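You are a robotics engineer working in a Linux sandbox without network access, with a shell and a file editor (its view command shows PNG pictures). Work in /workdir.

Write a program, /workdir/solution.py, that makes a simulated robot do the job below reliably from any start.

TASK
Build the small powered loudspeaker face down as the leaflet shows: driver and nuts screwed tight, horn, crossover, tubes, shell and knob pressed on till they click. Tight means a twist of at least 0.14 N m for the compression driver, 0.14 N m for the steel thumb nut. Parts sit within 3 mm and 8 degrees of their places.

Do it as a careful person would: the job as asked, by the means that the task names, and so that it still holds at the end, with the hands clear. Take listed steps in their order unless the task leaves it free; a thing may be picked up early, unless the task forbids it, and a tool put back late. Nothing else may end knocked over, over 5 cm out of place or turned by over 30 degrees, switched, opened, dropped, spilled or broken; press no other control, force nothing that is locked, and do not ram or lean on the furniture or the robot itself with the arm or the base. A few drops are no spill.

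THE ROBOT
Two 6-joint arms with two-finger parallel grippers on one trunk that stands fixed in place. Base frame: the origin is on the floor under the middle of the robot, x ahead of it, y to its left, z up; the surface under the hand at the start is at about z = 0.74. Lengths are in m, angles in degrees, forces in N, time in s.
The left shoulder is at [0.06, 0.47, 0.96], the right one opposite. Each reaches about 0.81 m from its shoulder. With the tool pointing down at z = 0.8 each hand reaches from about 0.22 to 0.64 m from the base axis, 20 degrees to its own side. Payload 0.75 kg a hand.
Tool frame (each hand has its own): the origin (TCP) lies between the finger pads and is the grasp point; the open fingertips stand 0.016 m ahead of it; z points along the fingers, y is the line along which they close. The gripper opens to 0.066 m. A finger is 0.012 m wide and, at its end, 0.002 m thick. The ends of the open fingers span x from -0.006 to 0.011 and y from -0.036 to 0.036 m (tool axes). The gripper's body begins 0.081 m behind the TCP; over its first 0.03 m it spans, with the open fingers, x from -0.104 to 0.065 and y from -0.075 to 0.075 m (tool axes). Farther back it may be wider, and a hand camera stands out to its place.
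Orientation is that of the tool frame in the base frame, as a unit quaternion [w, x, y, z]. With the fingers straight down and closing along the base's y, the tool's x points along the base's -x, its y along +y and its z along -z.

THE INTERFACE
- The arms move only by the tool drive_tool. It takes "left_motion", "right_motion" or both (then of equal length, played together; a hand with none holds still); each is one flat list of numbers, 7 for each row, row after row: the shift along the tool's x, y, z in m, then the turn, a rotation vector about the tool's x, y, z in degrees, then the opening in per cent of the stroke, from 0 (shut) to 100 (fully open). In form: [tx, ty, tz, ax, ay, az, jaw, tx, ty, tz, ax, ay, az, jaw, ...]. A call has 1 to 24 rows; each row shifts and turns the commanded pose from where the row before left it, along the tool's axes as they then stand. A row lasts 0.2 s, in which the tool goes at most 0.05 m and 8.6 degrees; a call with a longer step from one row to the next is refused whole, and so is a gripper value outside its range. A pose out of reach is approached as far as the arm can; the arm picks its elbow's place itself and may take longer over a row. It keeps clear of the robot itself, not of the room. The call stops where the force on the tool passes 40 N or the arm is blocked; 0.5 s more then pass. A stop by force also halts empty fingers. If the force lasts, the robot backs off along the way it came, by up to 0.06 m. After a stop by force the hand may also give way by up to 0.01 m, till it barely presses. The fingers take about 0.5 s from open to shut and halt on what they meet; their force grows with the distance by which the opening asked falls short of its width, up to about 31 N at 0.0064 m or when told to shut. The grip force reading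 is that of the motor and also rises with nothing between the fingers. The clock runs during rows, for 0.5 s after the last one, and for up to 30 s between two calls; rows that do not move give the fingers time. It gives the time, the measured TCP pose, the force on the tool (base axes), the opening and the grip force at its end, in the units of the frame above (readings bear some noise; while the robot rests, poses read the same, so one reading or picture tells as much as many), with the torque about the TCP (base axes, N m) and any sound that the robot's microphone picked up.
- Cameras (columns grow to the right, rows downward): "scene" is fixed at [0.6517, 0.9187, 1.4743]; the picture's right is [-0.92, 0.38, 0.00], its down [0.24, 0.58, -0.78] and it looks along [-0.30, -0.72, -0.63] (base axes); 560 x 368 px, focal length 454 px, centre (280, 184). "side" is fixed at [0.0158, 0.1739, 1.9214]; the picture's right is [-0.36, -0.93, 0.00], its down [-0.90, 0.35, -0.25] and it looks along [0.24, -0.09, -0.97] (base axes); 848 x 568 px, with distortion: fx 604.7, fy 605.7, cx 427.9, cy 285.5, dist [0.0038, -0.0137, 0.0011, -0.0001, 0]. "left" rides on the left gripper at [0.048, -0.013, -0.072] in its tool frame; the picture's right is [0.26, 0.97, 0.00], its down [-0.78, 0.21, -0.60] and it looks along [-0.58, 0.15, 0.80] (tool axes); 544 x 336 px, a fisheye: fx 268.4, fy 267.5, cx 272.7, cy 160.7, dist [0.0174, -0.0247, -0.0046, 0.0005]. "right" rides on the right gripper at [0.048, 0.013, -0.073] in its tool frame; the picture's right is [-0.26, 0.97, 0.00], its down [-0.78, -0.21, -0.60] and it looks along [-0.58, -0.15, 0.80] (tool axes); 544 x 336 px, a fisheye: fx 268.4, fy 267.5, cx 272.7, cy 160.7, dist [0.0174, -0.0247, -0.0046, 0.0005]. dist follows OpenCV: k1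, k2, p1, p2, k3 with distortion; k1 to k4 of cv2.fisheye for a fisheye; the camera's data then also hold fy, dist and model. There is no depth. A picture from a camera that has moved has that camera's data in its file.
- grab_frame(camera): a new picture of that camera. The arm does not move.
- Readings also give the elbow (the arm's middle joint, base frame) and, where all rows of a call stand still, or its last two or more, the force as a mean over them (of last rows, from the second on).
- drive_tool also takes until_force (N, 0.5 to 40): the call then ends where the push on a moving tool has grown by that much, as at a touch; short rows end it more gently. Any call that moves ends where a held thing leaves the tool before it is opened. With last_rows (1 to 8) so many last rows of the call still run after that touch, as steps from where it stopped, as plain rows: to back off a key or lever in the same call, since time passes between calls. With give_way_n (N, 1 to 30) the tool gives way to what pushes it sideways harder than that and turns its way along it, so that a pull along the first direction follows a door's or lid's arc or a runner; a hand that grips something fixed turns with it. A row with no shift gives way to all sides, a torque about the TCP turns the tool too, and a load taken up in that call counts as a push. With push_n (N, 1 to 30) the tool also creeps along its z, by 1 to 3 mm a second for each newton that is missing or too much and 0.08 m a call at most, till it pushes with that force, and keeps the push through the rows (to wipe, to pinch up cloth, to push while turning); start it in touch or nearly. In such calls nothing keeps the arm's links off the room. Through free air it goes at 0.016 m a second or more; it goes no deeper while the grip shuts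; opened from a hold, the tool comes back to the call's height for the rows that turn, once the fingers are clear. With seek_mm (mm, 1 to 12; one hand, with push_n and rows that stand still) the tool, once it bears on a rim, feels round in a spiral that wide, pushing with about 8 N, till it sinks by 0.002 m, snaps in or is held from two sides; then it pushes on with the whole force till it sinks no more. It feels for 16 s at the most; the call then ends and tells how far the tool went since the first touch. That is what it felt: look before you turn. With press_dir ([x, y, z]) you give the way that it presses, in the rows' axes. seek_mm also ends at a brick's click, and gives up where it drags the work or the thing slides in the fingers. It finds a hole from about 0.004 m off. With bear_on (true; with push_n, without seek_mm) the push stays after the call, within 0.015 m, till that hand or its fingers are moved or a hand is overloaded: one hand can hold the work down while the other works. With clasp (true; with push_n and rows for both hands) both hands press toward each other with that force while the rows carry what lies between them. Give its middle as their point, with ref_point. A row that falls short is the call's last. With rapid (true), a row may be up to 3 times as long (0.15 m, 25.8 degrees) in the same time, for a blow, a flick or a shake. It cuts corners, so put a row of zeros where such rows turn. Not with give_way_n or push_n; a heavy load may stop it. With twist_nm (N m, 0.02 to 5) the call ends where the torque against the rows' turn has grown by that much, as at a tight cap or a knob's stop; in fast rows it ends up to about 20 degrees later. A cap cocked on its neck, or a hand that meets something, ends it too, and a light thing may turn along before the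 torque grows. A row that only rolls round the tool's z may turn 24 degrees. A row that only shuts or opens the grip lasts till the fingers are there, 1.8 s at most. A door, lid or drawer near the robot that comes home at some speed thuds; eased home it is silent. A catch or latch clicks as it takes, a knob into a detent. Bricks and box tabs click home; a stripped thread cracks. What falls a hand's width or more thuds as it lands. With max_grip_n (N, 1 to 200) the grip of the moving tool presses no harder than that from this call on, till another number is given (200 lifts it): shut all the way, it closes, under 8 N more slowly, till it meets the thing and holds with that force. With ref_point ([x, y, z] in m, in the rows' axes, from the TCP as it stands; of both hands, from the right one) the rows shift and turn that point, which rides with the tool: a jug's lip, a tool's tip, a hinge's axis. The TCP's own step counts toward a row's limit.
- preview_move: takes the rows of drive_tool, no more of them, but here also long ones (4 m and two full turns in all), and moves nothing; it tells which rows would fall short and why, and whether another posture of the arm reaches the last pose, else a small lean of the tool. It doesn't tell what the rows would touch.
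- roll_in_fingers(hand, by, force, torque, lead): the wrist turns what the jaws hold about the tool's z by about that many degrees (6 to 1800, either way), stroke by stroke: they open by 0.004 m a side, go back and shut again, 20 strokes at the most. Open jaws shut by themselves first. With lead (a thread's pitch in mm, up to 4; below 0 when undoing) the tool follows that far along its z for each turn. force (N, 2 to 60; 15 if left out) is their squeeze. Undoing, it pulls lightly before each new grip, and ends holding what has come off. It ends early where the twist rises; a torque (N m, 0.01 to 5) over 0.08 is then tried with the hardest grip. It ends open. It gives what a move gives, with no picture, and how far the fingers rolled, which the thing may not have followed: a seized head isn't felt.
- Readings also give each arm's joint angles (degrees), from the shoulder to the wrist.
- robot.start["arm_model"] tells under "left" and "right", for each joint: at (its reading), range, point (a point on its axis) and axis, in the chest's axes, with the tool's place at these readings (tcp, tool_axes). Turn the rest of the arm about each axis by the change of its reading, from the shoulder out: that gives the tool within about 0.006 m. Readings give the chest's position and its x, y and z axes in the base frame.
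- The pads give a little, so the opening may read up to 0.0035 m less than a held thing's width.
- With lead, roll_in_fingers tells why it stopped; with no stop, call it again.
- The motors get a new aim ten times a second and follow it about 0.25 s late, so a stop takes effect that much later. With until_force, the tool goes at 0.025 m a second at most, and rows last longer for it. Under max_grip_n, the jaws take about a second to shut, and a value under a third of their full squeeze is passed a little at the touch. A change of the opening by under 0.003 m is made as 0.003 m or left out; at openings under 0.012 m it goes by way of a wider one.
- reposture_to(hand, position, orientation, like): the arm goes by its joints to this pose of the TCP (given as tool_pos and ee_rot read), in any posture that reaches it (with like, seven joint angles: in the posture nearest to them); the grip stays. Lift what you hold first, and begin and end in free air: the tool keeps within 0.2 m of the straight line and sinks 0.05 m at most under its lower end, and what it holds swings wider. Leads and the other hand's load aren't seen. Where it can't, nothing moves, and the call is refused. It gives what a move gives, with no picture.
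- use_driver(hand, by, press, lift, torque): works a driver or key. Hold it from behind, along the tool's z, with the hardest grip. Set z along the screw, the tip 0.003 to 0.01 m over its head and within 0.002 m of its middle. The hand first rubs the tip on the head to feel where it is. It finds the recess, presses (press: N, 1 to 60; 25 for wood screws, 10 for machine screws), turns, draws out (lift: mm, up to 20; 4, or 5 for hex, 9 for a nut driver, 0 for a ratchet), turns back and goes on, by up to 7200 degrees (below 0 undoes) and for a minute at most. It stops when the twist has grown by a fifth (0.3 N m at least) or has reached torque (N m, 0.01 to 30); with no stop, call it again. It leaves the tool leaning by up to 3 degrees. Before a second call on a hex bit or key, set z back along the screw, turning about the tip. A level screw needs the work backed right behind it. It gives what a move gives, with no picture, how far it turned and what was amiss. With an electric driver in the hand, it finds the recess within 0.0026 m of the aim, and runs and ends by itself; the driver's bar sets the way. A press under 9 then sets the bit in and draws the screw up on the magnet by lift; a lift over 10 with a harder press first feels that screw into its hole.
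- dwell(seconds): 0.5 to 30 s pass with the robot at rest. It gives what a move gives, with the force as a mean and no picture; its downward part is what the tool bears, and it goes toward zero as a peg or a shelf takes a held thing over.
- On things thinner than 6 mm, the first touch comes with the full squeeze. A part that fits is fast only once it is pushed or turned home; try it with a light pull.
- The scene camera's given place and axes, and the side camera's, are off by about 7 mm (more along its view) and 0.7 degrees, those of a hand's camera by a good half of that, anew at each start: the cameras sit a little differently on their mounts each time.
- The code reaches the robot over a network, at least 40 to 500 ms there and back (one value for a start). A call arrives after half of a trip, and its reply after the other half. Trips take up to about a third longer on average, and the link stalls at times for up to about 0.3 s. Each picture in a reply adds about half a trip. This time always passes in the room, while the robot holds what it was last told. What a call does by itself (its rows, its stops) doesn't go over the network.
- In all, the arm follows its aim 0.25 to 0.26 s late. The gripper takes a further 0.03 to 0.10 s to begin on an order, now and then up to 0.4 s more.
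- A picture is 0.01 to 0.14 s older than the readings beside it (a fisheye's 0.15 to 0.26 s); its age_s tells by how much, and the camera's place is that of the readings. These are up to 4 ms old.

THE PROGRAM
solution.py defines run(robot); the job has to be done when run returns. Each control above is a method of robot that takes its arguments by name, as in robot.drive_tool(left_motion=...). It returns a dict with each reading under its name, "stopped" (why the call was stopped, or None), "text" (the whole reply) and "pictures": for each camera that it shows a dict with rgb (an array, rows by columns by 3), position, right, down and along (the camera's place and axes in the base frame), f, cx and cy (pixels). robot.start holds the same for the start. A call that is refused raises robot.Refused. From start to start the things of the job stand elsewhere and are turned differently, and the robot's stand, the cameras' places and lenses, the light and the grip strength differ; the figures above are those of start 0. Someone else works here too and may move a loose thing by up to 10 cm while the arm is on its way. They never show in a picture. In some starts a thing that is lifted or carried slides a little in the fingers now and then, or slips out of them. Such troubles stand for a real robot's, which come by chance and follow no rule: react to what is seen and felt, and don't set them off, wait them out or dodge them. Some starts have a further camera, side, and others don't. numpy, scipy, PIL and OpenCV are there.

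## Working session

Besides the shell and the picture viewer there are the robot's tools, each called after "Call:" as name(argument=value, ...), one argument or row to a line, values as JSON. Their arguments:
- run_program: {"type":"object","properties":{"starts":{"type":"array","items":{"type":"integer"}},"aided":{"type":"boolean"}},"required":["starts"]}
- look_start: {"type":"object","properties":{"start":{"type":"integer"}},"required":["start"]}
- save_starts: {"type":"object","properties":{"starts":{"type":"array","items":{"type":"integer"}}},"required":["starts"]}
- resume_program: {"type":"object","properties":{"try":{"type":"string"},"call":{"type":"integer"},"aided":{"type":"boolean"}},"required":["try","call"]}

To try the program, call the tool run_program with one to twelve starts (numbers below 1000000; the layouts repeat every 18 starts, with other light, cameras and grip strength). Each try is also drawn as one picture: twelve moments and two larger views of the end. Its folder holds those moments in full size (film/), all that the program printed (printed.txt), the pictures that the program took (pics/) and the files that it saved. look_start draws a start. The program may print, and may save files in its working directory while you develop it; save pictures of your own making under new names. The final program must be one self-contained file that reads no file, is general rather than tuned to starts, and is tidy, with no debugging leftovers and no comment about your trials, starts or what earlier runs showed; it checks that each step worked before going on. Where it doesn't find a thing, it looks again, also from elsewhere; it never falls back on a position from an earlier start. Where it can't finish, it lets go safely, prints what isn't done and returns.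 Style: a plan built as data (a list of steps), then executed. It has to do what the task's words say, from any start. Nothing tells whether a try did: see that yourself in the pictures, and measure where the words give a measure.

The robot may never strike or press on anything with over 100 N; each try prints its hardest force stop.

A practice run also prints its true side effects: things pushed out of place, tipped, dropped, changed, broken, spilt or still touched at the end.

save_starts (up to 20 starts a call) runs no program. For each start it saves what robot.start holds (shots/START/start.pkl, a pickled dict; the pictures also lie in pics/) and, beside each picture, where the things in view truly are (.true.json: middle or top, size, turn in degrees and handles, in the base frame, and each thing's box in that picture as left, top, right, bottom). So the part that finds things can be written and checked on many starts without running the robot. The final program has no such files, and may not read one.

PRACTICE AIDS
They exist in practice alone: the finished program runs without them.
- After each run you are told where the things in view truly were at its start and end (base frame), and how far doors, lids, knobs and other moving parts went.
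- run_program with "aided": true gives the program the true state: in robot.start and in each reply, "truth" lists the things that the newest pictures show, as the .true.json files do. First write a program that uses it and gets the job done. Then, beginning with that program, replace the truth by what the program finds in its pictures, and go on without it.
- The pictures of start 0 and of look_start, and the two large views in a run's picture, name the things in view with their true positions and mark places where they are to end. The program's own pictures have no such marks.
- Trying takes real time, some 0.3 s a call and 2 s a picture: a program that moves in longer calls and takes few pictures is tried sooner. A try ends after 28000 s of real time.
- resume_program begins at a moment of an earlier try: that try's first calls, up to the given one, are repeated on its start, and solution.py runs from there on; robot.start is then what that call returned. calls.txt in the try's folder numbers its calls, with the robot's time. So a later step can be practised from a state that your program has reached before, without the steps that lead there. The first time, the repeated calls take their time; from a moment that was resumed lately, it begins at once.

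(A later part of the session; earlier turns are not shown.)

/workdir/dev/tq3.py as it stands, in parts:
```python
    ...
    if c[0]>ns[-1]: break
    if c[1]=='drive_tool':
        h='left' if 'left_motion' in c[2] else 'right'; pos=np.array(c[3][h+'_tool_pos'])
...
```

```bash
cd /workdir && f=runs/033_start156/log.txt; n=$(grep -n "INJECTED" $f | head -1 | cut -d: -f1);  sed -n "$((n-4)),\$p" $f | grep -E "^found|^carry|^drag|TROUBLE|rests|struck|heard|aligned|candidate|INJ" | sed -E "s/drive_tool //; s/; the commanded.*//; s/ M=\[[^]]*\]//" | cut -c1-170 | head -60
```

```text
INJECTED DROP nut (489.2,207.2,789.3) yaw 25.4 tilt 1.1
TROUBLE woofer the nut slipped out of the fingers
  candidate nut 0.81 0.82 (478.3,166.9,760.0) yaw 0.0 tilt 0.0
  candidate nut 0.8 0.34 (827.1,592.9,740.0) yaw 0.0 tilt 0.0
  candidate nut 0.79 0.28 (664.9,51.1,740.0) yaw -0.0 tilt 0.0
found nut (478.3,166.9,760.0) yaw 0.0 tilt 0.0
  rests nut [ 28. -13. -11. -13. -10. -12. -12. -15.  -8. -16. -16. -16. -13. -14. -12. -12.   1.  29.]
carry Leg(left nut tilt 8 from (324.0,145.0,740.0) yaw -0.0 tilt 0.0 to (505.0,285.0,740.0) yaw 75.0 tilt 0.0 cost 0.6 last=False)
carry Leg(left nut tilt 8 from (297.5,41.0,740.0) yaw 0.0 tilt 0.0 to (385.0,300.0,740.0) yaw -75.0 tilt 0.0 cost 0.4 last=False)
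carry Leg(left knob tilt 8 from (342.6,226.4,739.8) yaw -0.0 tilt 0.0 to (325.0,315.0,740.0) yaw -75.0 tilt 0.0 cost 0.3 last=False)
drag Leg(left baffle tilt 0 from (491.7,84.1,739.9) yaw -92.0 tilt 0.0 to (347.7,69.1,739.9) yaw -82.0 tilt 0.0 cost 0.2 last=True)
carry Leg(right woofer tilt 40 from (564.3,-152.2,739.8) yaw 82.9 tilt 0.0 to (345.8,142.4,759.9) yaw 7.9 tilt 0.0 cost 11.3 last=True)
  aligned? [ 1.1  1.6 23.   0.2 -0.  -0. ]
  aligned? [ 0.9  0.1 22.8  0.3 -0.3 -0.2]
INJECTED DROP on site woofer 0.0
TROUBLE woofer the woofer slipped out of the fingers (injected)
struck off nut 0.05
  candidate woofer 0.62 0.28 (362.9,148.6,760.0) yaw 21.2 tilt 0.0
  candidate woofer 0.55 0.31 (380.3,150.6,740.0) yaw 41.2 tilt 0.0
  candidate nut 0.68 0.28 (307.0,114.6,767.5) yaw -61.5 tilt 77.0
  candidate nut 0.64 0.29 (366.3,88.8,767.5) yaw 13.5 tilt 77.0
  candidate woofer 0.62 0.33 (362.6,151.1,760.0) yaw 17.5 tilt 0.0
  candidate woofer 0.57 0.38 (369.3,156.9,740.0) yaw 17.6 tilt 0.0
  candidate nut 0.66 0.37 (370.0,91.8,767.5) yaw 12.7 tilt 77.0
  candidate nut 0.68 0.37 (306.1,115.5,767.5) yaw -60.6 tilt 77.0
  candidate nut 0.71 0.44 (292.6,193.0,767.5) yaw 13.9 tilt 77.0
  candidate nut 0.79 0.32 (307.4,115.6,760.0) yaw -0.0 tilt 0.0
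found nut (292.6,193.0,767.5) yaw 13.9 tilt 77.0
  rests nut [-14. -12. -15. -13. -11.  -7. -18. -20. -15.  -8. -21. -15. -16. -16. -17. -12. -10. -12.]
  candidate woofer 0.64 0.32 (365.5,143.6,760.0) yaw 19.4 tilt 0.0
  candidate woofer 0.57 0.4 (379.7,147.3,740.0) yaw 16.7 tilt 0.0
TROUBLE woofer a woofer is missing
  candidate woofer 0.62 0.3 (364.6,148.5,760.0) yaw 19.3 tilt 0.0
  candidate woofer 0.57 0.34 (381.5,147.0,740.0) yaw 54.9 tilt 0.0
  candidate woofer 0.63 0.3 (365.1,147.0,760.0) yaw 19.1 tilt 0.0
  candidate woofer 0.57 0.39 (380.6,145.9,740.0) yaw 17.1 tilt 0.0
  candidate woofer 0.58 0.33 (383.0,146.0,740.0) yaw 34.3 tilt 0.0
  candidate woofer 0.65 0.3 (362.8,146.4,760.0) yaw 18.1 tilt 0.0
  candidate woofer 0.55 0.36 (376.1,147.2,740.0) yaw 14.5 tilt 0.0
TROUBLE woofer a woofer is missing
  candidate woofer 0.64 0.26 (363.7,144.0,760.0) yaw 72.9 tilt 0.0
  candidate woofer 0.58 0.31 (375.3,151.8,740.0) yaw 77.3 tilt 0.0
  candidate woofer 0.66 0.33 (365.2,148.9,760.0) yaw 18.6 tilt 0.0
  candidate woofer 0.59 0.32 (374.9,148.7,740.0) yaw 78.4 tilt 0.0
  candidate woofer 0.65 0.31 (362.3,151.4,760.0) yaw 23.7 tilt 0.0
  candidate woofer 0.6 0.32 (377.4,150.3,740.0) yaw 77.0 tilt 0.0
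TROUBLE woofer a woofer is missing
  candidate woofer 0.65 0.3 (364.4,148.7,760.0) yaw 20.4 tilt 0.0
  candidate woofer 0.57 0.35 (382.0,147.7,740.0) yaw 56.7 tilt 0.0
  candidate woofer 0.66 0.3 (364.4,148.8,760.0) yaw 20.3 tilt 0.0
  candidate woofer 0.56 0.34 (381.4,148.5,740.0) yaw 67.3 tilt 0.0
  candidate woofer 0.64 0.3 (362.2,148.0,760.0) yaw 19.1 tilt 0.0
  candidate woofer 0.56 0.34 (378.7,148.4,740.0) yaw 85.2 tilt 0.0
carry Leg(left nut tilt 13 from (291.4,163.3,767.7) yaw 101.6 tilt 77.5 to (446.9,589.1,747.5) yaw 100.0 tilt 77.0 cost 2.6 last=False)
TROUBLE woofer the nut is not where it was
  candidate woofer 0.69 0.32 (368.8,144.7,760.0) yaw 40.9 tilt 0.0
  candidate woofer 0.66 0.3 (400.4,125.5,740.0) yaw 84.6 tilt 0.0
  candidate woofer 0.69 0.36 (368.8,142.8,760.0) yaw 17.2 tilt 0.0
  candidate woofer 0.63 0.37 (387.1,129.1,740.0) yaw 38.7 tilt 0.0
  candidate woofer 0.66 0.37 (363.1,144.1,760.0) yaw 14.1 tilt 0.0
```

```bash
cd /workdir; ls; ls old; wc -l src/*.py; head -c 1500 solution.py
```

```text
dev
old
pics
runs
shots
solution.py
src
start0
view
solution_025.py
solution_027_untested.py
solution_031_untested.py
solution_032.py
src_025
src_026_before
src_027_a
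src_031
src_033
src_ctx3
src_ctx5a
src_ctx6a
src_ctx6b
src_ctx7a
src_ctx8a
src_ctx9a
    84 src/a_geometry.py
   151 src/b_shapes.py
    83 src/c_parts.py
   251 src/d_vision.py
   101 src/e_kinematics.py
    83 src/f_belief.py
   226 src/g_arm.py
   135 src/h_eyes.py
    84 src/i_room.py
   179 src/ia_survey.py
   492 src/j_planner.py
    55 src/k_plan.py
   302 src/l_mover.py
   442 src/m_worker.py
  2668 total
import os,sys
os.environ["OMP_NUM_THREADS"]=os.environ["OPENBLAS_NUM_THREADS"]="1"
sys.path.insert(0,'/workdir/dev')
from harness import *
DROP[0]=0.03; SITE_DROP[0]=0.2; LIMIT[0]=2000
def run(robot): dev_run(robot)
```

```bash
cd /workdir; cat src/l_mover.py
```

```text
# ---------------------------------------------------------------- getting about

ON_TABLE = spread_of((2, 2, 0.2), (0.1, 0.1, 2))
JUST_FOUND = spread_of((3, 3, 0.2), (0.1, 0.1, 3))
CONVINCING, FURTHEST, SMALL = 1.1, 0.78, 0.07
FLOORS = (0, 0.02, 0.093, 0.115)
SURVEY = ((0.55, 0.05), (0.3, 0.03), (0.3, 0.28), (0.36, 0.52), (0.58, 0.55), (0.58, 0.3))


def joined(first, second):
    """One way after another, without going down between them only to rise again."""
    dips = len(first) > 1 and min(first[-2][2, 3], second[0][2, 3]) > first[-1][2, 3] + MM
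    return first[:len(first) - dips] + second


class Mover:
    """Moves the hands through the room, one at a time, and looks with them."""

    def __init__(self, robot):
        self.belief, self.things = Belief(), []
        self.arms = [Arm(robot, self.belief, hand) for hand in ("left", "right")]
        self.room = Room(self.things)
        self.eyes, self.planner = Eyes(robot, self.belief, self.room), Planner(self.arms, self.room)

    def go(self, arm, *tools, stride=0.04):
        reply = arm.move(*tools, stride=stride, rest=2)
        if arm.has_lost():
            raise Trouble(f"the {arm.held.kind} slipped out of the fingers")
        if reply["stopped"]:
            raise Trouble(f"the arm was stopped: {reply['stopped']}")
        if arm.is_wound():
            arm.unwind(self.home(arm))
            raise Trouble("the forearm rolled over")

    def rise(self, arm, height, stride=0.015):
        self.go(arm, arm.kinematics.within(lifted(arm.pose(), height)), stride=stride)

    @staticmethod
    def flight(arm, ends, relief, cloud):
        """The poses on a way up, over and down between two poses, as low as things allow; none if there is no way."""
        height = min(end[2, 3] for end in ends)
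        while height < TABLE + 0.45:
            above = [arm.kinematics.within(lifted(end, max(height - end[2, 3], 0))) for end in ends]
            start = arm.joints_for(above[0])
            way = [arm.pose(q=q) for q in (start, *arm.path_to(above[1], start, 0.02))]
            lack = 18 * MM - relief.clearance(way, cloud, 20 * MM).min()
            if lack < 0:
                return [*(corner for corner, end in zip(above, ends) if corner[2, 3] > end[2, 3] + 2 * MM), ends[1]]
            height += np.clip(lack, 0.008, 0.03)
        return []

    def fly(self, arm, tool):
        """Goes to a pose; gently with a load, and with a round one by the way on which a fall would do least harm."""
        cloud, relief = hand_cloud(arm, max(arm.opening, arm.jaw / 100 * STROKE)), self.room.relief(arm.held)
        if arm.held:
            cloud = np.vstack([cloud, apply(arm.held.local(), arm.held.shape.skin(10 * MM))])
        ends, stride = (arm.pose(), tool), 0.022 if arm.held else 0.04
        way = self.flight(arm, ends, relief, cloud)
        if not way:
            raise Trouble("there is no free way for the hand")
        if arm.held and arm.held.handling.turns == ROUND:
            halves = [[self.flight(arm, half, relief, cloud) for half in ((ends[0], stop), (stop, tool))]
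                      for stop in self.planner.detours(arm, ends, relief, cloud)]
            ways = [way, *(joined(first, second) for first, second in halves if first and second)]
            points = [np.array([arm.pose(q=q)[:3, 3] for q in arm.path_through(way, stride)]) for way in ways]
            way = ways[np.argmin([self.planner.harm(some).sum() for some in points])]
            log('  way', np.round([self.planner.harm(some).sum() for some in points], 2), *(fmt(t) for t in (ends[0], *way)))
        self.go(arm, *way, stride=stride)

    @staticmethod
    def home(arm):
        return pose(arm.kinematics.shoulder + (0.27, -0.03 * arm.side, 0.08), DOWN)

    def park(self, arm):
        if arm.miss(self.home(arm))[0] > 0.06:
            self.fly(arm, self.home(arm))

    def travel(self, arm, tool):
        for other in self.arms:
            if other is not arm:
                self.park(other)
        self.fly(arm, tool)

    def view(self, point, distance, arms=None, unlike=()):
        """Looks at a point with the arm that is best placed for it, otherwise than in some earlier pictures."""
        lines = [unit(point - picture.pose[:3, 3]) for picture in unlike]
        options = [(*self.planner.viewpoint(arm, point, distance, lines), arm) for arm in arms or self.arms]
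        tool, cost, arm = min(options, key=lambda option: option[1])
        if not np.isfinite(cost):
            return []
        arm.aim_jaws(STROKE)
        self.travel(arm, tool)
        return [self.eyes.look(arm)]

    def view_round(self, point, distances, arms=None):
        pictures = []
        for distance in distances:
            pictures += self.view(point, distance, arms, pictures)
        return pictures

    def scan(self, distance, shift=0.0):
        return [picture for arm in self.arms for x, y in SURVEY
                for picture in self.view(np.array([x + shift, arm.side * (y + shift), TABLE]), distance, [arm])]


# ---------------------------------------------------------------- keeping track

def rests_of(thing, fallen):
    """The ways in which a thing may rest, each with its distinct yaws."""
    handling = thing.handling
    rests = [(np.eye(4), [0] if handling.turns == ROUND else range(0, 360 // handling.turns, 5))]
    if handling.length or handling.turns == ROUND and fallen:
        rests.append((resting(thing.shape, handling.tipped), range(0, 180 if handling.length else 360, 12)))
    if handling.turns == ROUND and fallen and not handling.length:
        rests.append((resting(thing.shape, 180), [0]))
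    return rests


def is_as_before(thing, place):
    """Whether a place is turned about as the thing was when last seen, if it has been."""
    change = thing.pose()[:3, :3].T @ place[:3, :3]
    return thing.pose()[2, 3] > 0.5 and change[2, 2] > 0.7 and (thing.handling.turns > 1 or change[0, 0] > 0.5)


def best_match(thing, pictures):
    """How well the two best pictures show a thing; -1 if none has it in view."""
    shown = sorted(picture.shows(thing) for picture in pictures if picture.shows(thing) >= 0)
    return max(np.mean(shown[-2:]), shown[-1] - 0.1) if shown else -1.0


class Scout(Mover):
    """Finds the parts, and finds them again when they are not where they were."""

    def __init__(self, robot):
        super().__init__(robot)
        self.missing = [Thing(self.belief, kind, HANDLING[kind]) for kind in ("baffle", *(step.kind for step in PLAN))]
        self.baffle, self.start = self.missing[0], robot.start

    def part(self, kind):
        for thing in self.things:
            if thing.kind == kind:
                return thing
        raise Trouble(f"the {kind} is not to be seen")

    def strike_off(self, root):
        for thing in [thing for thing in self.things if thing.root() is root]:
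            self.things.remove(thing)
            self.missing.append(thing)

    def enter(self, root, place, spread):
        root.put(None, place, spread)
        root.handling = HANDLING[root.kind]
        for thing in [thing for thing in self.missing if thing.root() is root]:
            self.missing.remove(thing)
            self.things.append(thing)
        log('found', root.kind, fmt(place))

    def find_baffle(self, pictures):
        """Finds the baffle in single pictures, which needs no good knowledge of the arms."""
        bodies, rest = [(self.baffle.shape, np.eye(4))], (np.eye(4), range(0, 360, 9))
        guesses = [(*guess, picture) for picture in pictures
                   for guess in Survey([picture], []).guesses(bodies, rest)[:1]]
        guesses.sort(key=lambda guess: -guess[0])
        before = self.belief.state()
        for _, place, first in guesses[:4]:
            self.enter(self.baffle, place, spread_of((30, 30, 0.2), (0.1, 0.1, 6)))
            best = sorted((guess[2] for guess in guesses), key=lambda picture: picture is not first)
            self.eyes.review(best)
            if all(any(p.arm is arm and p.shows(self.baffle) > GOOD_MATCH for p in best) for arm in self.arms):
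                self.eyes.review([picture for picture in pictures if picture not in best])
                return
            self.strike_off(self.baffle)
            self.belief.restore(before)

    def candidates(self, survey, root, fallen, count):
        """Poses in which the survey shows a missing thing, the most convincing first."""
        bodies = [(t.shape, inverse(root.pose()) @ t.pose()) for t in self.missing if t.root() is root]
        heights, guesses = Relief([(thing.shape, thing.pose()) for thing in self.things]).heights, []
        floors = cv2.morphologyEx(heights, cv2.MORPH_CLOSE, disc(0.012))[cells_of(PLOTS)] - TABLE
        area = self.room.open_top()[cells_of(PLOTS)] if fallen and root.shape.size < SMALL else PLOTS[..., 0] < FURTHEST
        nearby = np.linalg.norm(PLOTS - root.pose()[:2, 3], axis=-1) < 0.13
        for floor in FLOORS if fallen and root.shape.size < 0.3 else (0,):
            allowed = (np.abs(floors - floor) < (0.008 if root.shape.size < 0.1 else 0.03)) & area
            allowed &= nearby | (floor < 0.05)
            for rest in rests_of(root, fallen) if allowed.sum() > 50 else ():
                guesses += survey.guesses(bodies, rest, floor, allowed)
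        guesses.sort(key=lambda guess: -guess[0])
        results = []
        for _, place in [guess for guess in guesses[:count + 3] if guess[0] > 0.75 * guesses[0][0]]:
            support, place = survey.confirm(bodies, place)
            for yaw in (0, 180)[:1 + (root.handling.turns == 1)] if support > 0.25 else ():
                support, twin = survey.confirm(bodies, place @ flat_pose(0, 0, 0, yaw))
                results.append((support + survey.score(bodies, twin) + 0.12 * is_as_before(root, twin), twin))
                log('  candidate', root.kind, round(results[-1][0] - support, 2), round(support, 2), fmt(twin))
        return [place for merit, place in sorted(results, key=lambda result: -result[0]) if merit > CONVINCING]

    def find_missing(self, pictures, fallen=False, least=0.0):
        """Looks in some pictures for the missing things that have at least some size."""
        roots = sorted((t for t in self.missing if not t.parent and t.shape.size > least), key=lambda t: -t.shape.size)
        survey = Survey(pictures, self.things) if roots else None
        for kind in dict.fromkeys(root.kind for root in roots):
            wanted, taken = [root for root in roots if root.kind == kind], []
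            for place in self.candidates(survey, wanted[0], fallen, len(wanted)):
                corners = apply(place, SHAPES[kind].corners)
                if wanted and all(norm(corners.mean(0) - other) > 0.02 for other in taken):
                    taken.append(corners.mean(0))
                    on_table = corners[:, 2].min() < TABLE + 0.01
                    self.enter(wanted.pop(), place, JUST_FOUND if on_table else spread_of(3, 6))

    def look_over(self, thing):
        size = thing.shape.size
        return self.view_round(apply(thing.pose(), thing.shape.corners.mean(0)), (0.21 + size / 4, 0.19 + size / 4))

    def make_out(self, thing, pictures):
        """Makes out from close pictures how a thing that may have fallen has come to rest."""
        corners = apply(thing.pose(), thing.shape.corners)
        if thing.handling.turns == ROUND and not thing.handling.length:
            foot = (*(corners.min(0) + corners.max(0))[:2] / 2, corners[:, 2].min())
            places = [flat_pose(*foot, yaw) @ rest for rest, yaws in rests_of(thing, True) for yaw in yaws[::2]]
            merits = [sum(self.eyes.surplus(picture, thing, place) for picture in pictures)
                      for place in (*places, thing.pose())]
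            log('  rests', thing.kind, np.round(merits))
            if max(merits) > merits[-1] + 3:
                thing.put(None, places[np.argmax(merits)], spread_of((3, 3, 0.4), (1, 1, 10)))
                self.eyes.review(pictures)
        elif thing is not self.baffle and 0 <= best_match(thing, pictures) < GOOD_MATCH:
            thing.loosen(5, 6)
            self.eyes.review(pictures)

    def look_on_site(self, step):
        """Looks whether a round part that went missing over the site of a step has dropped on to it."""
        site = self.baffle.pose() @ step.nominal()
        for thing in self.missing:
            if thing.kind == step.kind and thing.handling.turns == ROUND and norm((thing.pose() - site)[:2, 3]) < 0.03:
                pictures = self.view_round(site[:3, 3], (0.21, 0.19, 0.19))
                places = [lifted(site, share * step.rise * MM) for share in (0.3, 0.65, 1)]
                merits = [sum(self.eyes.surplus(picture, thing, place) for picture in pictures) for place in places]
                log('  on site?', thing.kind, np.round(merits))
                if max(merits) > 6:
                    self.enter(thing, places[np.argmax(merits)], spread_of(2, 2))
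                    self.eyes.review(pictures)
                return

    def weed(self, pictures):
        """Strikes off the things that the pictures should show and do not; in doubt it adds closer ones."""
        for root in [thing for thing in self.things if not thing.parent]:
            match = best_match(root, pictures)
            if 0.12 < match < FAIR_MATCH:
                pictures += self.look_over(root)
                match = best_match(root, pictures)
            if 0 <= match < FAIR_MATCH:
                log('struck off', root.kind, round(match, 2))
                self.strike_off(root)

    def sight_baffle(self, distances):
        for arm in self.arms:
            self.view_round(self.part("baffle").pose()[:3, 3] + (-0.05, 0.1 * arm.side, 0), distances, [arm])

    def take_over(self):
        """Finds the table, the parts and the errors of the arms."""
        pictures = [self.eyes.snap(arm, self.start) for arm in self.arms]
        for picture in pictures:
            self.eyes.find_seat(picture.arm, picture)
        self.eyes.review(pictures)
        for attempt, (distance, shift) in enumerate(((0.39, 0), (0.29, 0.02), (0.37, 0.05), (0.33, -0.04))):
            latest = self.scan(distance, shift)
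            self.weed(latest)
            pictures += latest
            for arm in self.arms:
                arm.tint = table_hue([picture for picture in pictures if picture.arm is arm])
            if self.baffle in self.missing:
                self.find_baffle(pictures)
            if self.baffle in self.things and self.missing:
                self.find_missing(pictures, least=SMALL)
                self.belief.relax()
                self.eyes.review(pictures)
                self.find_missing(pictures, attempt > 1)
            if self.baffle in self.things:
                Survey(pictures, self.things).chart(self.room)
            if attempt and not self.missing:
                break
        self.sight_baffle((0.24, 0.2))

    def take_stock(self, point):
        """Looks round a point, and further off if that does not show all that has moved or is missing."""
        pictures = self.view_round(point, (0.28, 0.24, 0.22))
        for distance, shift in ((0, 0), (0.33, 0), (0.27, 0.04)):
            if distance:
                pictures += self.scan(distance, shift)
            self.weed(pictures)
            if self.missing:
                known = list(self.things)
                self.find_missing(pictures, True)
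                for thing in [thing for thing in self.things if thing not in known and not thing.parent]:
                    for picture in pictures:
                        picture.seen = {t: edges for t, edges in picture.seen.items() if t.root() is not thing}
                    closer = self.look_over(thing)
                    self.make_out(thing, closer)
                    pictures += closer
                self.weed(pictures)
            if not self.missing:
                return
```

```bash
cd /workdir; sed -n 1,420p src/m_worker.py
```

```text
# ---------------------------------------------------------------- moving parts

SWEPT = Shape().box("wood", 0, 0, 300, 220, 0, 5)
AFTER_SLIDING = spread_of((6, 6, 0.2), (0.1, 0.1, 4))


def ghosts_before(step, baffle):
    """The bodies that make up the loudspeaker when a step begins."""
    parts = [(SHAPES[earlier.kind], baffle @ earlier.nominal()) for earlier in PLAN[:PLAN.index(step)]]
    return [(SHAPES["baffle"], baffle), *parts]


class Porter(Scout):
    """Takes things, carries them over the table and slides them."""

    def __init__(self, robot):
        super().__init__(robot)
        self.focus, self.doubted = np.array([0.4, 0, TABLE]), set()

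    def check(self, arm, thing):
        """Looks, and gives up if the thing is not where it should be; twice in a row it is not doubted."""
        shown = self.eyes.look(arm).shows(thing.root())
        if 0 <= shown < POOR_MATCH and thing not in self.doubted:
            self.doubted.add(thing)
            raise Trouble(f"the {thing.kind} is not where it was")

    def reach_for(self, arm, thing, grip_of, opening):
        """Brings the open fingers round a thing, looking on the way."""
        self.focus = thing.pose()[:3, 3]
        arm.aim_jaws(opening)
        self.travel(arm, backed(grip_of(), 0.07))
        self.check(arm, thing)
        self.go(arm, backed(grip_of(), 0.03), stride=0.02)
        self.check(arm, thing)
        self.go(arm, backed(grip_of(), 0.012), grip_of(), stride=0.012)
        arm.settle(grip_of(), 1.3 * MM)
        self.doubted.discard(thing)

    def take(self, leg):
        arm, thing, handling = leg.arm, leg.thing, leg.handling
        thing.anchor = thing.anchor @ leg.twin
        self.reach_for(arm, thing, lambda: thing.pose() @ leg.grip, handling.opening())
        arm.grip(0)
        if abs(arm.opening - handling.width * MM) > 6 * MM:
            raise Trouble(f"the fingers did not close on the {thing.kind}")
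        pad = np.array([2.5, 0, handling.depth]) * MM
        anchor = inverse(leg.grip)
        anchor[:3, 3] += (apply(inverse(arm.pose()) @ thing.pose() @ leg.grip, pad) - pad) * (1, 0, 1)
        thing.put(arm, anchor, spread_of((1, 0.5, 1), (1.2, 1.5, 1.2)), pad)
        arm.hold(thing, handling.mass)

    @staticmethod
    def hover(arm, goal, height):
        return lifted(goal, height) @ inverse(arm.held.local())

    @staticmethod
    def let_go(arm, parent, anchor, spread):
        arm.held.put(parent, anchor, spread)
        arm.hold(None)
        arm.grip(arm.opening + 13 * MM)

    def withdraw(self, arm):
        self.go(arm, arm.kinematics.within(backed(arm.pose(), 0.045)), stride=0.015)
        return self.eyes.look(arm)

    def lay(self, arm, goal):
        self.travel(arm, self.hover(arm, goal, arm.held.handling.lift))
        self.eyes.look(arm)
        self.go(arm, self.hover(arm, goal, 4 * MM), stride=0.012)
        arm.press(2)
        self.let_go(arm, None, settled(arm.held, pose((*arm.held.pose()[:2, 3], goal[2, 3]), goal[:3, :3])), ON_TABLE)
        self.withdraw(arm)

    def carry(self, leg):
        self.take(leg)
        self.rise(leg.arm, leg.handling.lift)
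        self.eyes.look(leg.arm)
        if not leg.last:
            self.lay(leg.arm, leg.goal)

    def drag(self, leg):
        self.take(leg)
        self.go(leg.arm, leg.goal @ leg.grip, stride=0.008)
        self.let_go(leg.arm, None, pose((*leg.thing.pose()[:2, 3], leg.goal[2, 3]), leg.goal[:3, :3]), AFTER_SLIDING)
        self.focus = leg.goal[:3, 3]
        if self.withdraw(leg.arm).shows(leg.thing) < GOOD_MATCH:
            self.take_stock(self.focus)

    def put_aside(self, thing, step, baffle, ghosts):
        leg = self.planner.route(thing, baffle @ step.nominal(), step.rise * MM, ghosts)
        if leg:
            self.carry(leg)
        return bool(leg)

    def clear_way(self, steps, cramped):
        """Chooses where the baffle is to go and puts aside what is in its way; gives the shift to that place."""
        baffle, stuck = self.part("baffle"), [cramped]
        while True:
            goal, in_way = self.planner.station(baffle, steps, stuck, cramped)
            shift = np.r_[(goal - baffle.pose())[:2, 3], wrap(yaw_of(goal) - yaw_of(baffle.pose()))]
            swept = [(SWEPT, place) for place in slid(baffle.pose(), np.outer(ON_THE_WAY, shift))]
            uses = {thing: step for step, (thing, _) in self.planner.share_out(steps, goal).items()}
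            built = ghosts_before(steps[0], goal)
            in_way += [thing for thing in uses if thing not in in_way + stuck and self.planner.walls_in(built, thing)]
            for thing in sorted(in_way, key=lambda t: -t.shape.size):
                step = uses.get(thing)
                if not step or not self.put_aside(thing, step, goal, swept + ghosts_before(step, goal)):
                    stuck.append(thing)
                    break
            else:
                return shift

    def restation(self, steps, cramped=None):
        """Slides the baffle, in stages if need be, to where the arms can do all that is left."""
        for _ in range(3):
            shift = self.clear_way(steps, cramped)
            if norm(shift[:2]) < 0.005 and abs(shift[2]) < 5:
                return
            for share in (1, 0.7, 0.4):
                leg = self.planner.tow(self.baffle, slid(self.baffle.pose(), share * shift[None])[0])
                if leg:
                    break
            else:
                raise Trouble("the baffle is out of reach")
            self.drag(leg)
            if share == 1:
                return

    def make_ready(self, steps):
        """Moves those later parts that would be hard to bring once this step is done."""
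        baffle, later = self.baffle.pose(), [step for step in steps[1:] if HANDLING[step.kind].mass < 0.25]
        ghosts = [(SHAPES[steps[0].kind], baffle @ steps[0].nominal())]
        for step, (thing, cost) in self.planner.share_out(later, baffle, ghosts).items():
            if cost > 10 and (steps[0].kind == "shell" or self.planner.walls_in(ghosts, thing)):
                self.put_aside(thing, step, baffle, ghosts)

    def unblock(self, thing, steps):
        """Makes a way for a part that cannot be brought as things stand."""
        step, baffle = steps[0], self.baffle.pose()
        site = (baffle @ step.nominal())[None]
        if all(np.isinf(self.planner.holds(arm, thing.handling, site, step.rise * MM)).all() for arm in self.arms):
            return self.restation(steps)
        if self.planner.can_take(thing):
            return self.restation(steps, thing)
        leg = self.planner.slide(thing)
        if leg:
            return self.drag(leg)
        others = [(norm((other.pose() - thing.pose())[:2, 3]) - other.shape.size / 2, later, other)
                  for later, (other, _) in self.planner.share_out(steps, baffle).items() if other is not thing]
        around = [(SWEPT, flat_pose(*thing.pose()[:2, 3], TABLE))]
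        for distance, later, other in sorted(others, key=lambda entry: entry[0]):
            if distance < 0.08 and self.put_aside(other, later, baffle, around):
                return None
        if gap_to(self.baffle, baffle[None], apply(thing.pose(), outline_of(thing)))[0] > ELBOW_ROOM - 0.015:
            raise Trouble(f"there is no way to bring the {thing.kind}")
        return self.restation(steps, thing)


# ---------------------------------------------------------------- joining parts

SEATED = spread_of(0.4, 0.4)
PUSHES, FIRM = (8, 5, 4, 4, 4, 3, 3, 4, 4, 4, 4), 25
TRIES, PROOFS = 8, 3


@dataclass
class Progress:
    """How far a part has been screwed: degrees turned, short strokes yet to make, and how many of them met a stop."""
    turned: float = 0.0
    careful: int = 0
    proofs: int = 0


def misfit(thing, goal):
    """How far the underside of a part is from a goal, sideways and upward."""
    points = np.zeros((1, 3)) if thing.handling.turns == ROUND else outline_of(thing) * 0.7
    away = apply(thing.pose(), points) - apply(goal, points)
    return np.linalg.norm(away[:, :2], axis=1).max(), away[:, 2].mean()


class Fitter(Porter):
    """Carries out the steps of the plan."""

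    def __init__(self, robot):
        super().__init__(robot)
        self.placed, self.sites, self.progress, self.done, self.clicks_before = {}, {}, {}, [], 0

    def clicks(self):
        return sum(arm.clicks for arm in self.arms)

    def align(self, arm, base, site, rise):
        """Brings the held part just over its site."""
        if norm((arm.held.pose() - base.pose() @ site)[:2, 3]) > 0.015:
            self.travel(arm, self.hover(arm, base.pose() @ site, rise + arm.held.handling.lift))
            self.check(arm, base)
        for attempt in range(4):
            self.go(arm, self.hover(arm, base.pose() @ site, rise + 0.012), stride=0.012)
            self.check(arm, arm.held)
            self.go(arm, self.hover(arm, base.pose() @ site, rise + 0.002), stride=0.005)
            self.eyes.look(arm)
            log('  aligned?', rel(base.pose() @ site, arm.held.pose()))
            if misfit(arm.held, base.pose() @ site)[0] < (1.1 + 0.3 * attempt) * MM:
                break

    def push(self, arm):
        """Bears down harder and harder till there is a click, the fingers slide or the push is firm."""
        clicks, height = self.clicks(), None
        for force in PUSHES:
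            reply = arm.bear_down(force)
            height = height or arm.pose()[2, 3]
            log('  pushed', arm.pushing, round(1e3 * (arm.pose()[2, 3] - height), 1))
            firm = arm.pushing > FIRM + 5 and reply[arm.hand + "_wrist_force"][2] > FIRM
            if self.clicks() > clicks or reply["stopped"] or firm or arm.pose()[2, 3] < height - 4.5 * MM:
                break
        arm.ease()

    def seat(self, arm, step, site):
        """Lowers the held part on to its site and lets go of it there."""
        base, thing, stays = self.part(step.base), arm.held, step.thread.length * MM if step.thread else 0
        for _ in range(4):
            self.align(arm, base, site, step.rise * MM)
            self.go(arm, self.hover(arm, base.pose() @ site, max((step.rise - 8) * MM, stays)), stride=0.003)
            arm.bear_down(2)
            self.baffle.may_slide(1.5, 0.7)
            thing.loosen(0.7, 3)
            self.eyes.look(arm)
            arm.ease()
            log('  entered?', rel(base.pose() @ site, thing.pose()))
            sideways, height = misfit(thing, base.pose() @ site)
            if height < (step.rise - 3) * MM and sideways < 7 * MM:
                break
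            self.rise(arm, 0.012, 0.004)
            self.baffle.may_slide(1.5, 0.7)
            self.eyes.look(arm)
        else:
            raise Trouble(f"the {step.kind} does not go in")
        self.go(arm, self.hover(arm, base.pose() @ site, stays), stride=0.003)
        if step.click and step.click.in_grip:
            self.push(arm)
        else:
            arm.bear_down(3)
            arm.ease()
        self.baffle.may_slide(1.5, 0.7)
        self.placed[step], self.sites[step], self.progress[step] = thing, site, Progress()
        self.let_go(arm, base, lifted(site, stays), spread_of((1, 1, 2), (1.5, 1.5, 1)))
        self.withdraw(arm)

    def bring(self, steps):
        step = steps[0]
        self.make_ready(steps)
        alike = [later for later in steps if later.kind == step.kind]
        share = self.planner.share_out(alike, self.part("baffle").pose())
        if step not in share:
            raise Trouble(f"a {step.kind} is missing")
        thing = share[step][0]
        for _ in range(6):
            base = self.part(step.base).pose()
            if thing not in self.things:
                raise Trouble(f"the {step.kind} is not to be seen")
            leg = self.planner.route(thing, base @ step.local(), step.rise * MM)
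            if not leg:
                self.unblock(thing, steps)
                continue
            self.carry(leg)
            if leg.last:
                self.focus = leg.goal[:3, 3]
                return self.seat(leg.arm, step, inverse(base) @ leg.goal)
        raise Trouble(f"the {step.kind} does not get to its site")

    def inspect(self, step, lowest, highest):
        """Makes sure that a part is on its site, within these heights; if it is not, it counts as loose again."""
        thing = self.placed[step]
        self.focus = thing.pose()[:3, 3]
        pictures = [arm.picture for arm in self.arms if arm.picture.fresh]
        for _ in range(3):
            shown = max((picture.shows(thing, alone=True) for picture in pictures), default=-1)
            sideways, height = misfit(thing, thing.parent.pose() @ self.sites[step])
            log('  inspect', round(shown, 2), rel(thing.parent.pose() @ self.sites[step], thing.pose()))
            if shown > 0.4 and sideways < 3 * MM and lowest * MM < height < highest * MM:
                return
            thing.loosen(2, 2)
            pictures += self.view(self.focus, 0.18, unlike=pictures)
        self.take_back(step)
        raise Trouble(f"the {step.kind} is not on its site")

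    def take_back(self, step):
        thing = self.placed.pop(step)
        thing.put(None, thing.pose(), spread_of(2, 3))

    def press_on(self, step):
        """Presses a part that stands on its site with the fingertips till it clicks."""
        thing, clicks = self.placed[step], self.clicks()
        for point in step.click.points:
            point = apply(thing.pose(), np.array(point) * MM)
            tool, cost, arm = min(((*self.planner.poke(arm, point, step.click.rim * MM), arm) for arm in self.arms),
                                  key=lambda option: option[1])
            if np.isfinite(cost) and self.clicks() == clicks:
                tool = inverse(thing.pose()) @ tool
                arm.aim_jaws(0)
                self.travel(arm, lifted(thing.pose() @ tool, 0.03))
                self.eyes.look(arm)
                self.go(arm, lifted(thing.pose() @ tool, 8 * MM), stride=0.01)
                self.go(arm, thing.pose() @ tool, stride=0.004)
                self.push(arm)
                self.baffle.may_slide(1.5, 0.7)
                self.rise(arm, 0.04)
                arm.grip(STROKE)
                self.eyes.look(arm)

    def regrip(self, arm, thing, grip_of, force):
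        """Shuts the fingers on an upright round part again; if it has got away, they come from above."""
        self.baffle.may_slide(1, 0.5)
        self.eyes.look(arm)
        if norm((arm.pose() - grip_of())[:2, 3]) > 4.5 * MM:
            self.rise(arm, 0.03, 0.008)
            self.reach_for(arm, thing, grip_of, arm.opening)
        arm.settle(grip_of(), 1.1 * MM)
        arm.grip(0, force)
        if abs(arm.opening - thing.handling.width * MM) > 5 * MM:
            raise Trouble(f"the fingers did not close on the {thing.kind}")

    def screw(self, step):
        """Turns a part down in quick strokes with a light grip, then tight in short ones with the full grip.

        A short stroke that meets no stop is followed by one that takes the part's ribs at another angle.
        """
        thing, thread, progress = self.placed[step], step.thread, self.progress[step]
        arm, yaw, span = self.planner.stroke(thing)
        if span < 50:
            self.restation(PLAN[PLAN.index(step):])
            raise Trouble(f"the hand has no room to turn the {thing.kind}")
        opening, further = thing.handling.opening(TURNING_SPARE), 0
        self.reach_for(arm, thing, lambda: upright_grip(thing, yaw), opening)
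        while True:
            if progress.turned > 360 * thread.turns + 900:
                self.progress[step] = Progress()
                raise Trouble(f"the {thing.kind} does not get tight")
            if progress.careful:
                self.regrip(arm, thing, lambda: upright_grip(thing, yaw - further) @ pose((-2.5 * MM, 0, 0)), 200)
                reply, rolled = arm.roll(24, 2, twist_nm=1.5 * thread.twist)
                tight = "torque" in (reply["stopped"] or "") or reply[arm.hand + "_moment"][2] > 1.35 * thread.twist
                progress.proofs += tight
                progress.careful, further = (4, further) if tight else (progress.careful - 1, (further + 8) % 24)
            else:
                self.regrip(arm, thing, lambda: upright_grip(thing, yaw), 17)
                reply, rolled = arm.roll(span, 16, twist_nm=0.09)
                seated = reply["stopped"] or progress.turned + rolled > 360 * thread.turns + 250
                progress.careful, progress.proofs = 4 * bool(seated), 0
            progress.turned += rolled
            sunk = min(rolled / 360 / thread.turns * thread.length * MM, thing.local()[2, 3] - step.site[2] * MM)
            thing.anchor = lifted(thing.anchor, -sunk)
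            thing.loosen((0, 0, 0.5), 0)
            log('  rolled', round(rolled), progress, rel(self.sites[step], thing.local()))
            arm.grip(opening)
            if progress.proofs == PROOFS:
                return self.withdraw(arm)
            if arm.roll(-rolled, 23, rest=2, twist_nm=0.16)[0]["stopped"]:
                raise Trouble("the open fingers caught on something")

    def fit(self, steps):
        """Does the first of the steps, or what is left of it."""
        step = steps[0]
        if step not in self.placed:
            self.clicks_before = self.clicks()
            self.bring(steps)
        thing = self.placed[step]
        if step.thread and self.progress[step].proofs < PROOFS:
            if self.progress[step].turned < 360:
                self.inspect(step, -2, step.thread.length + 3)
            self.screw(step)
        if step.click and self.clicks() == self.clicks_before:
            self.inspect(step, -2, 4)
            self.press_on(step)
            if self.clicks() == self.clicks_before:
                self.take_back(step)
                if thing.handling.length:
                    thing.anchor = thing.anchor @ thing.handling.ends[1]
                    thing.handling = replace(thing.handling, keyed=True)
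                raise Trouble(f"the {step.kind} does not click")
        if not step.click and not step.thread:
            self.inspect(step, -2, 2)
        thing.put(thing.parent, self.sites[step], SEATED)
        self.done.append(step)

    def release(self):
        """Gets both hands empty and up in the air."""
        for arm in self.arms:
            arm.ease()
            if arm.has_lost():
                thing = arm.held
                self.focus = np.r_[thing.pose()[:2, 3], TABLE]
                thing.put(None, thing.pose(), ON_TABLE)
                arm.hold(None)
                self.strike_off(thing)
            elif arm.held and not arm.load:
                self.let_go(arm, None, arm.held.pose(), AFTER_SLIDING)
            elif arm.held:
                self.rise(arm, 0.03)
                self.eyes.look(arm)
                self.lay(arm, self.planner.set_down(arm))
                self.focus = np.r_[arm.pose()[:2, 3], TABLE]
            if arm.pose()[2, 3] < 0.92:
                if arm.jaw == 0:
                    arm.grip(arm.opening + 13 * MM)
                self.go(arm, arm.kinematics.within(backed(arm.pose(), 0.03)), stride=0.015)
                self.rise(arm, max(0.92 - arm.pose()[2, 3], 0.01), 0.03)

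    def persist(self, action, steps):
        """Tries an action till it works, taking stock after each failure."""
        for attempt in range(TRIES):
            try:
                if attempt:
                    self.release()
                    if steps[0] not in self.placed:
                        self.look_on_site(steps[0])
                    self.take_stock(self.focus)
                    self.baffle.may_slide(5, 2)
                    self.sight_baffle((0.32, 0.27))
                return action(steps)
            except (Trouble, self.eyes.robot.Refused, np.linalg.LinAlgError) as trouble:
```

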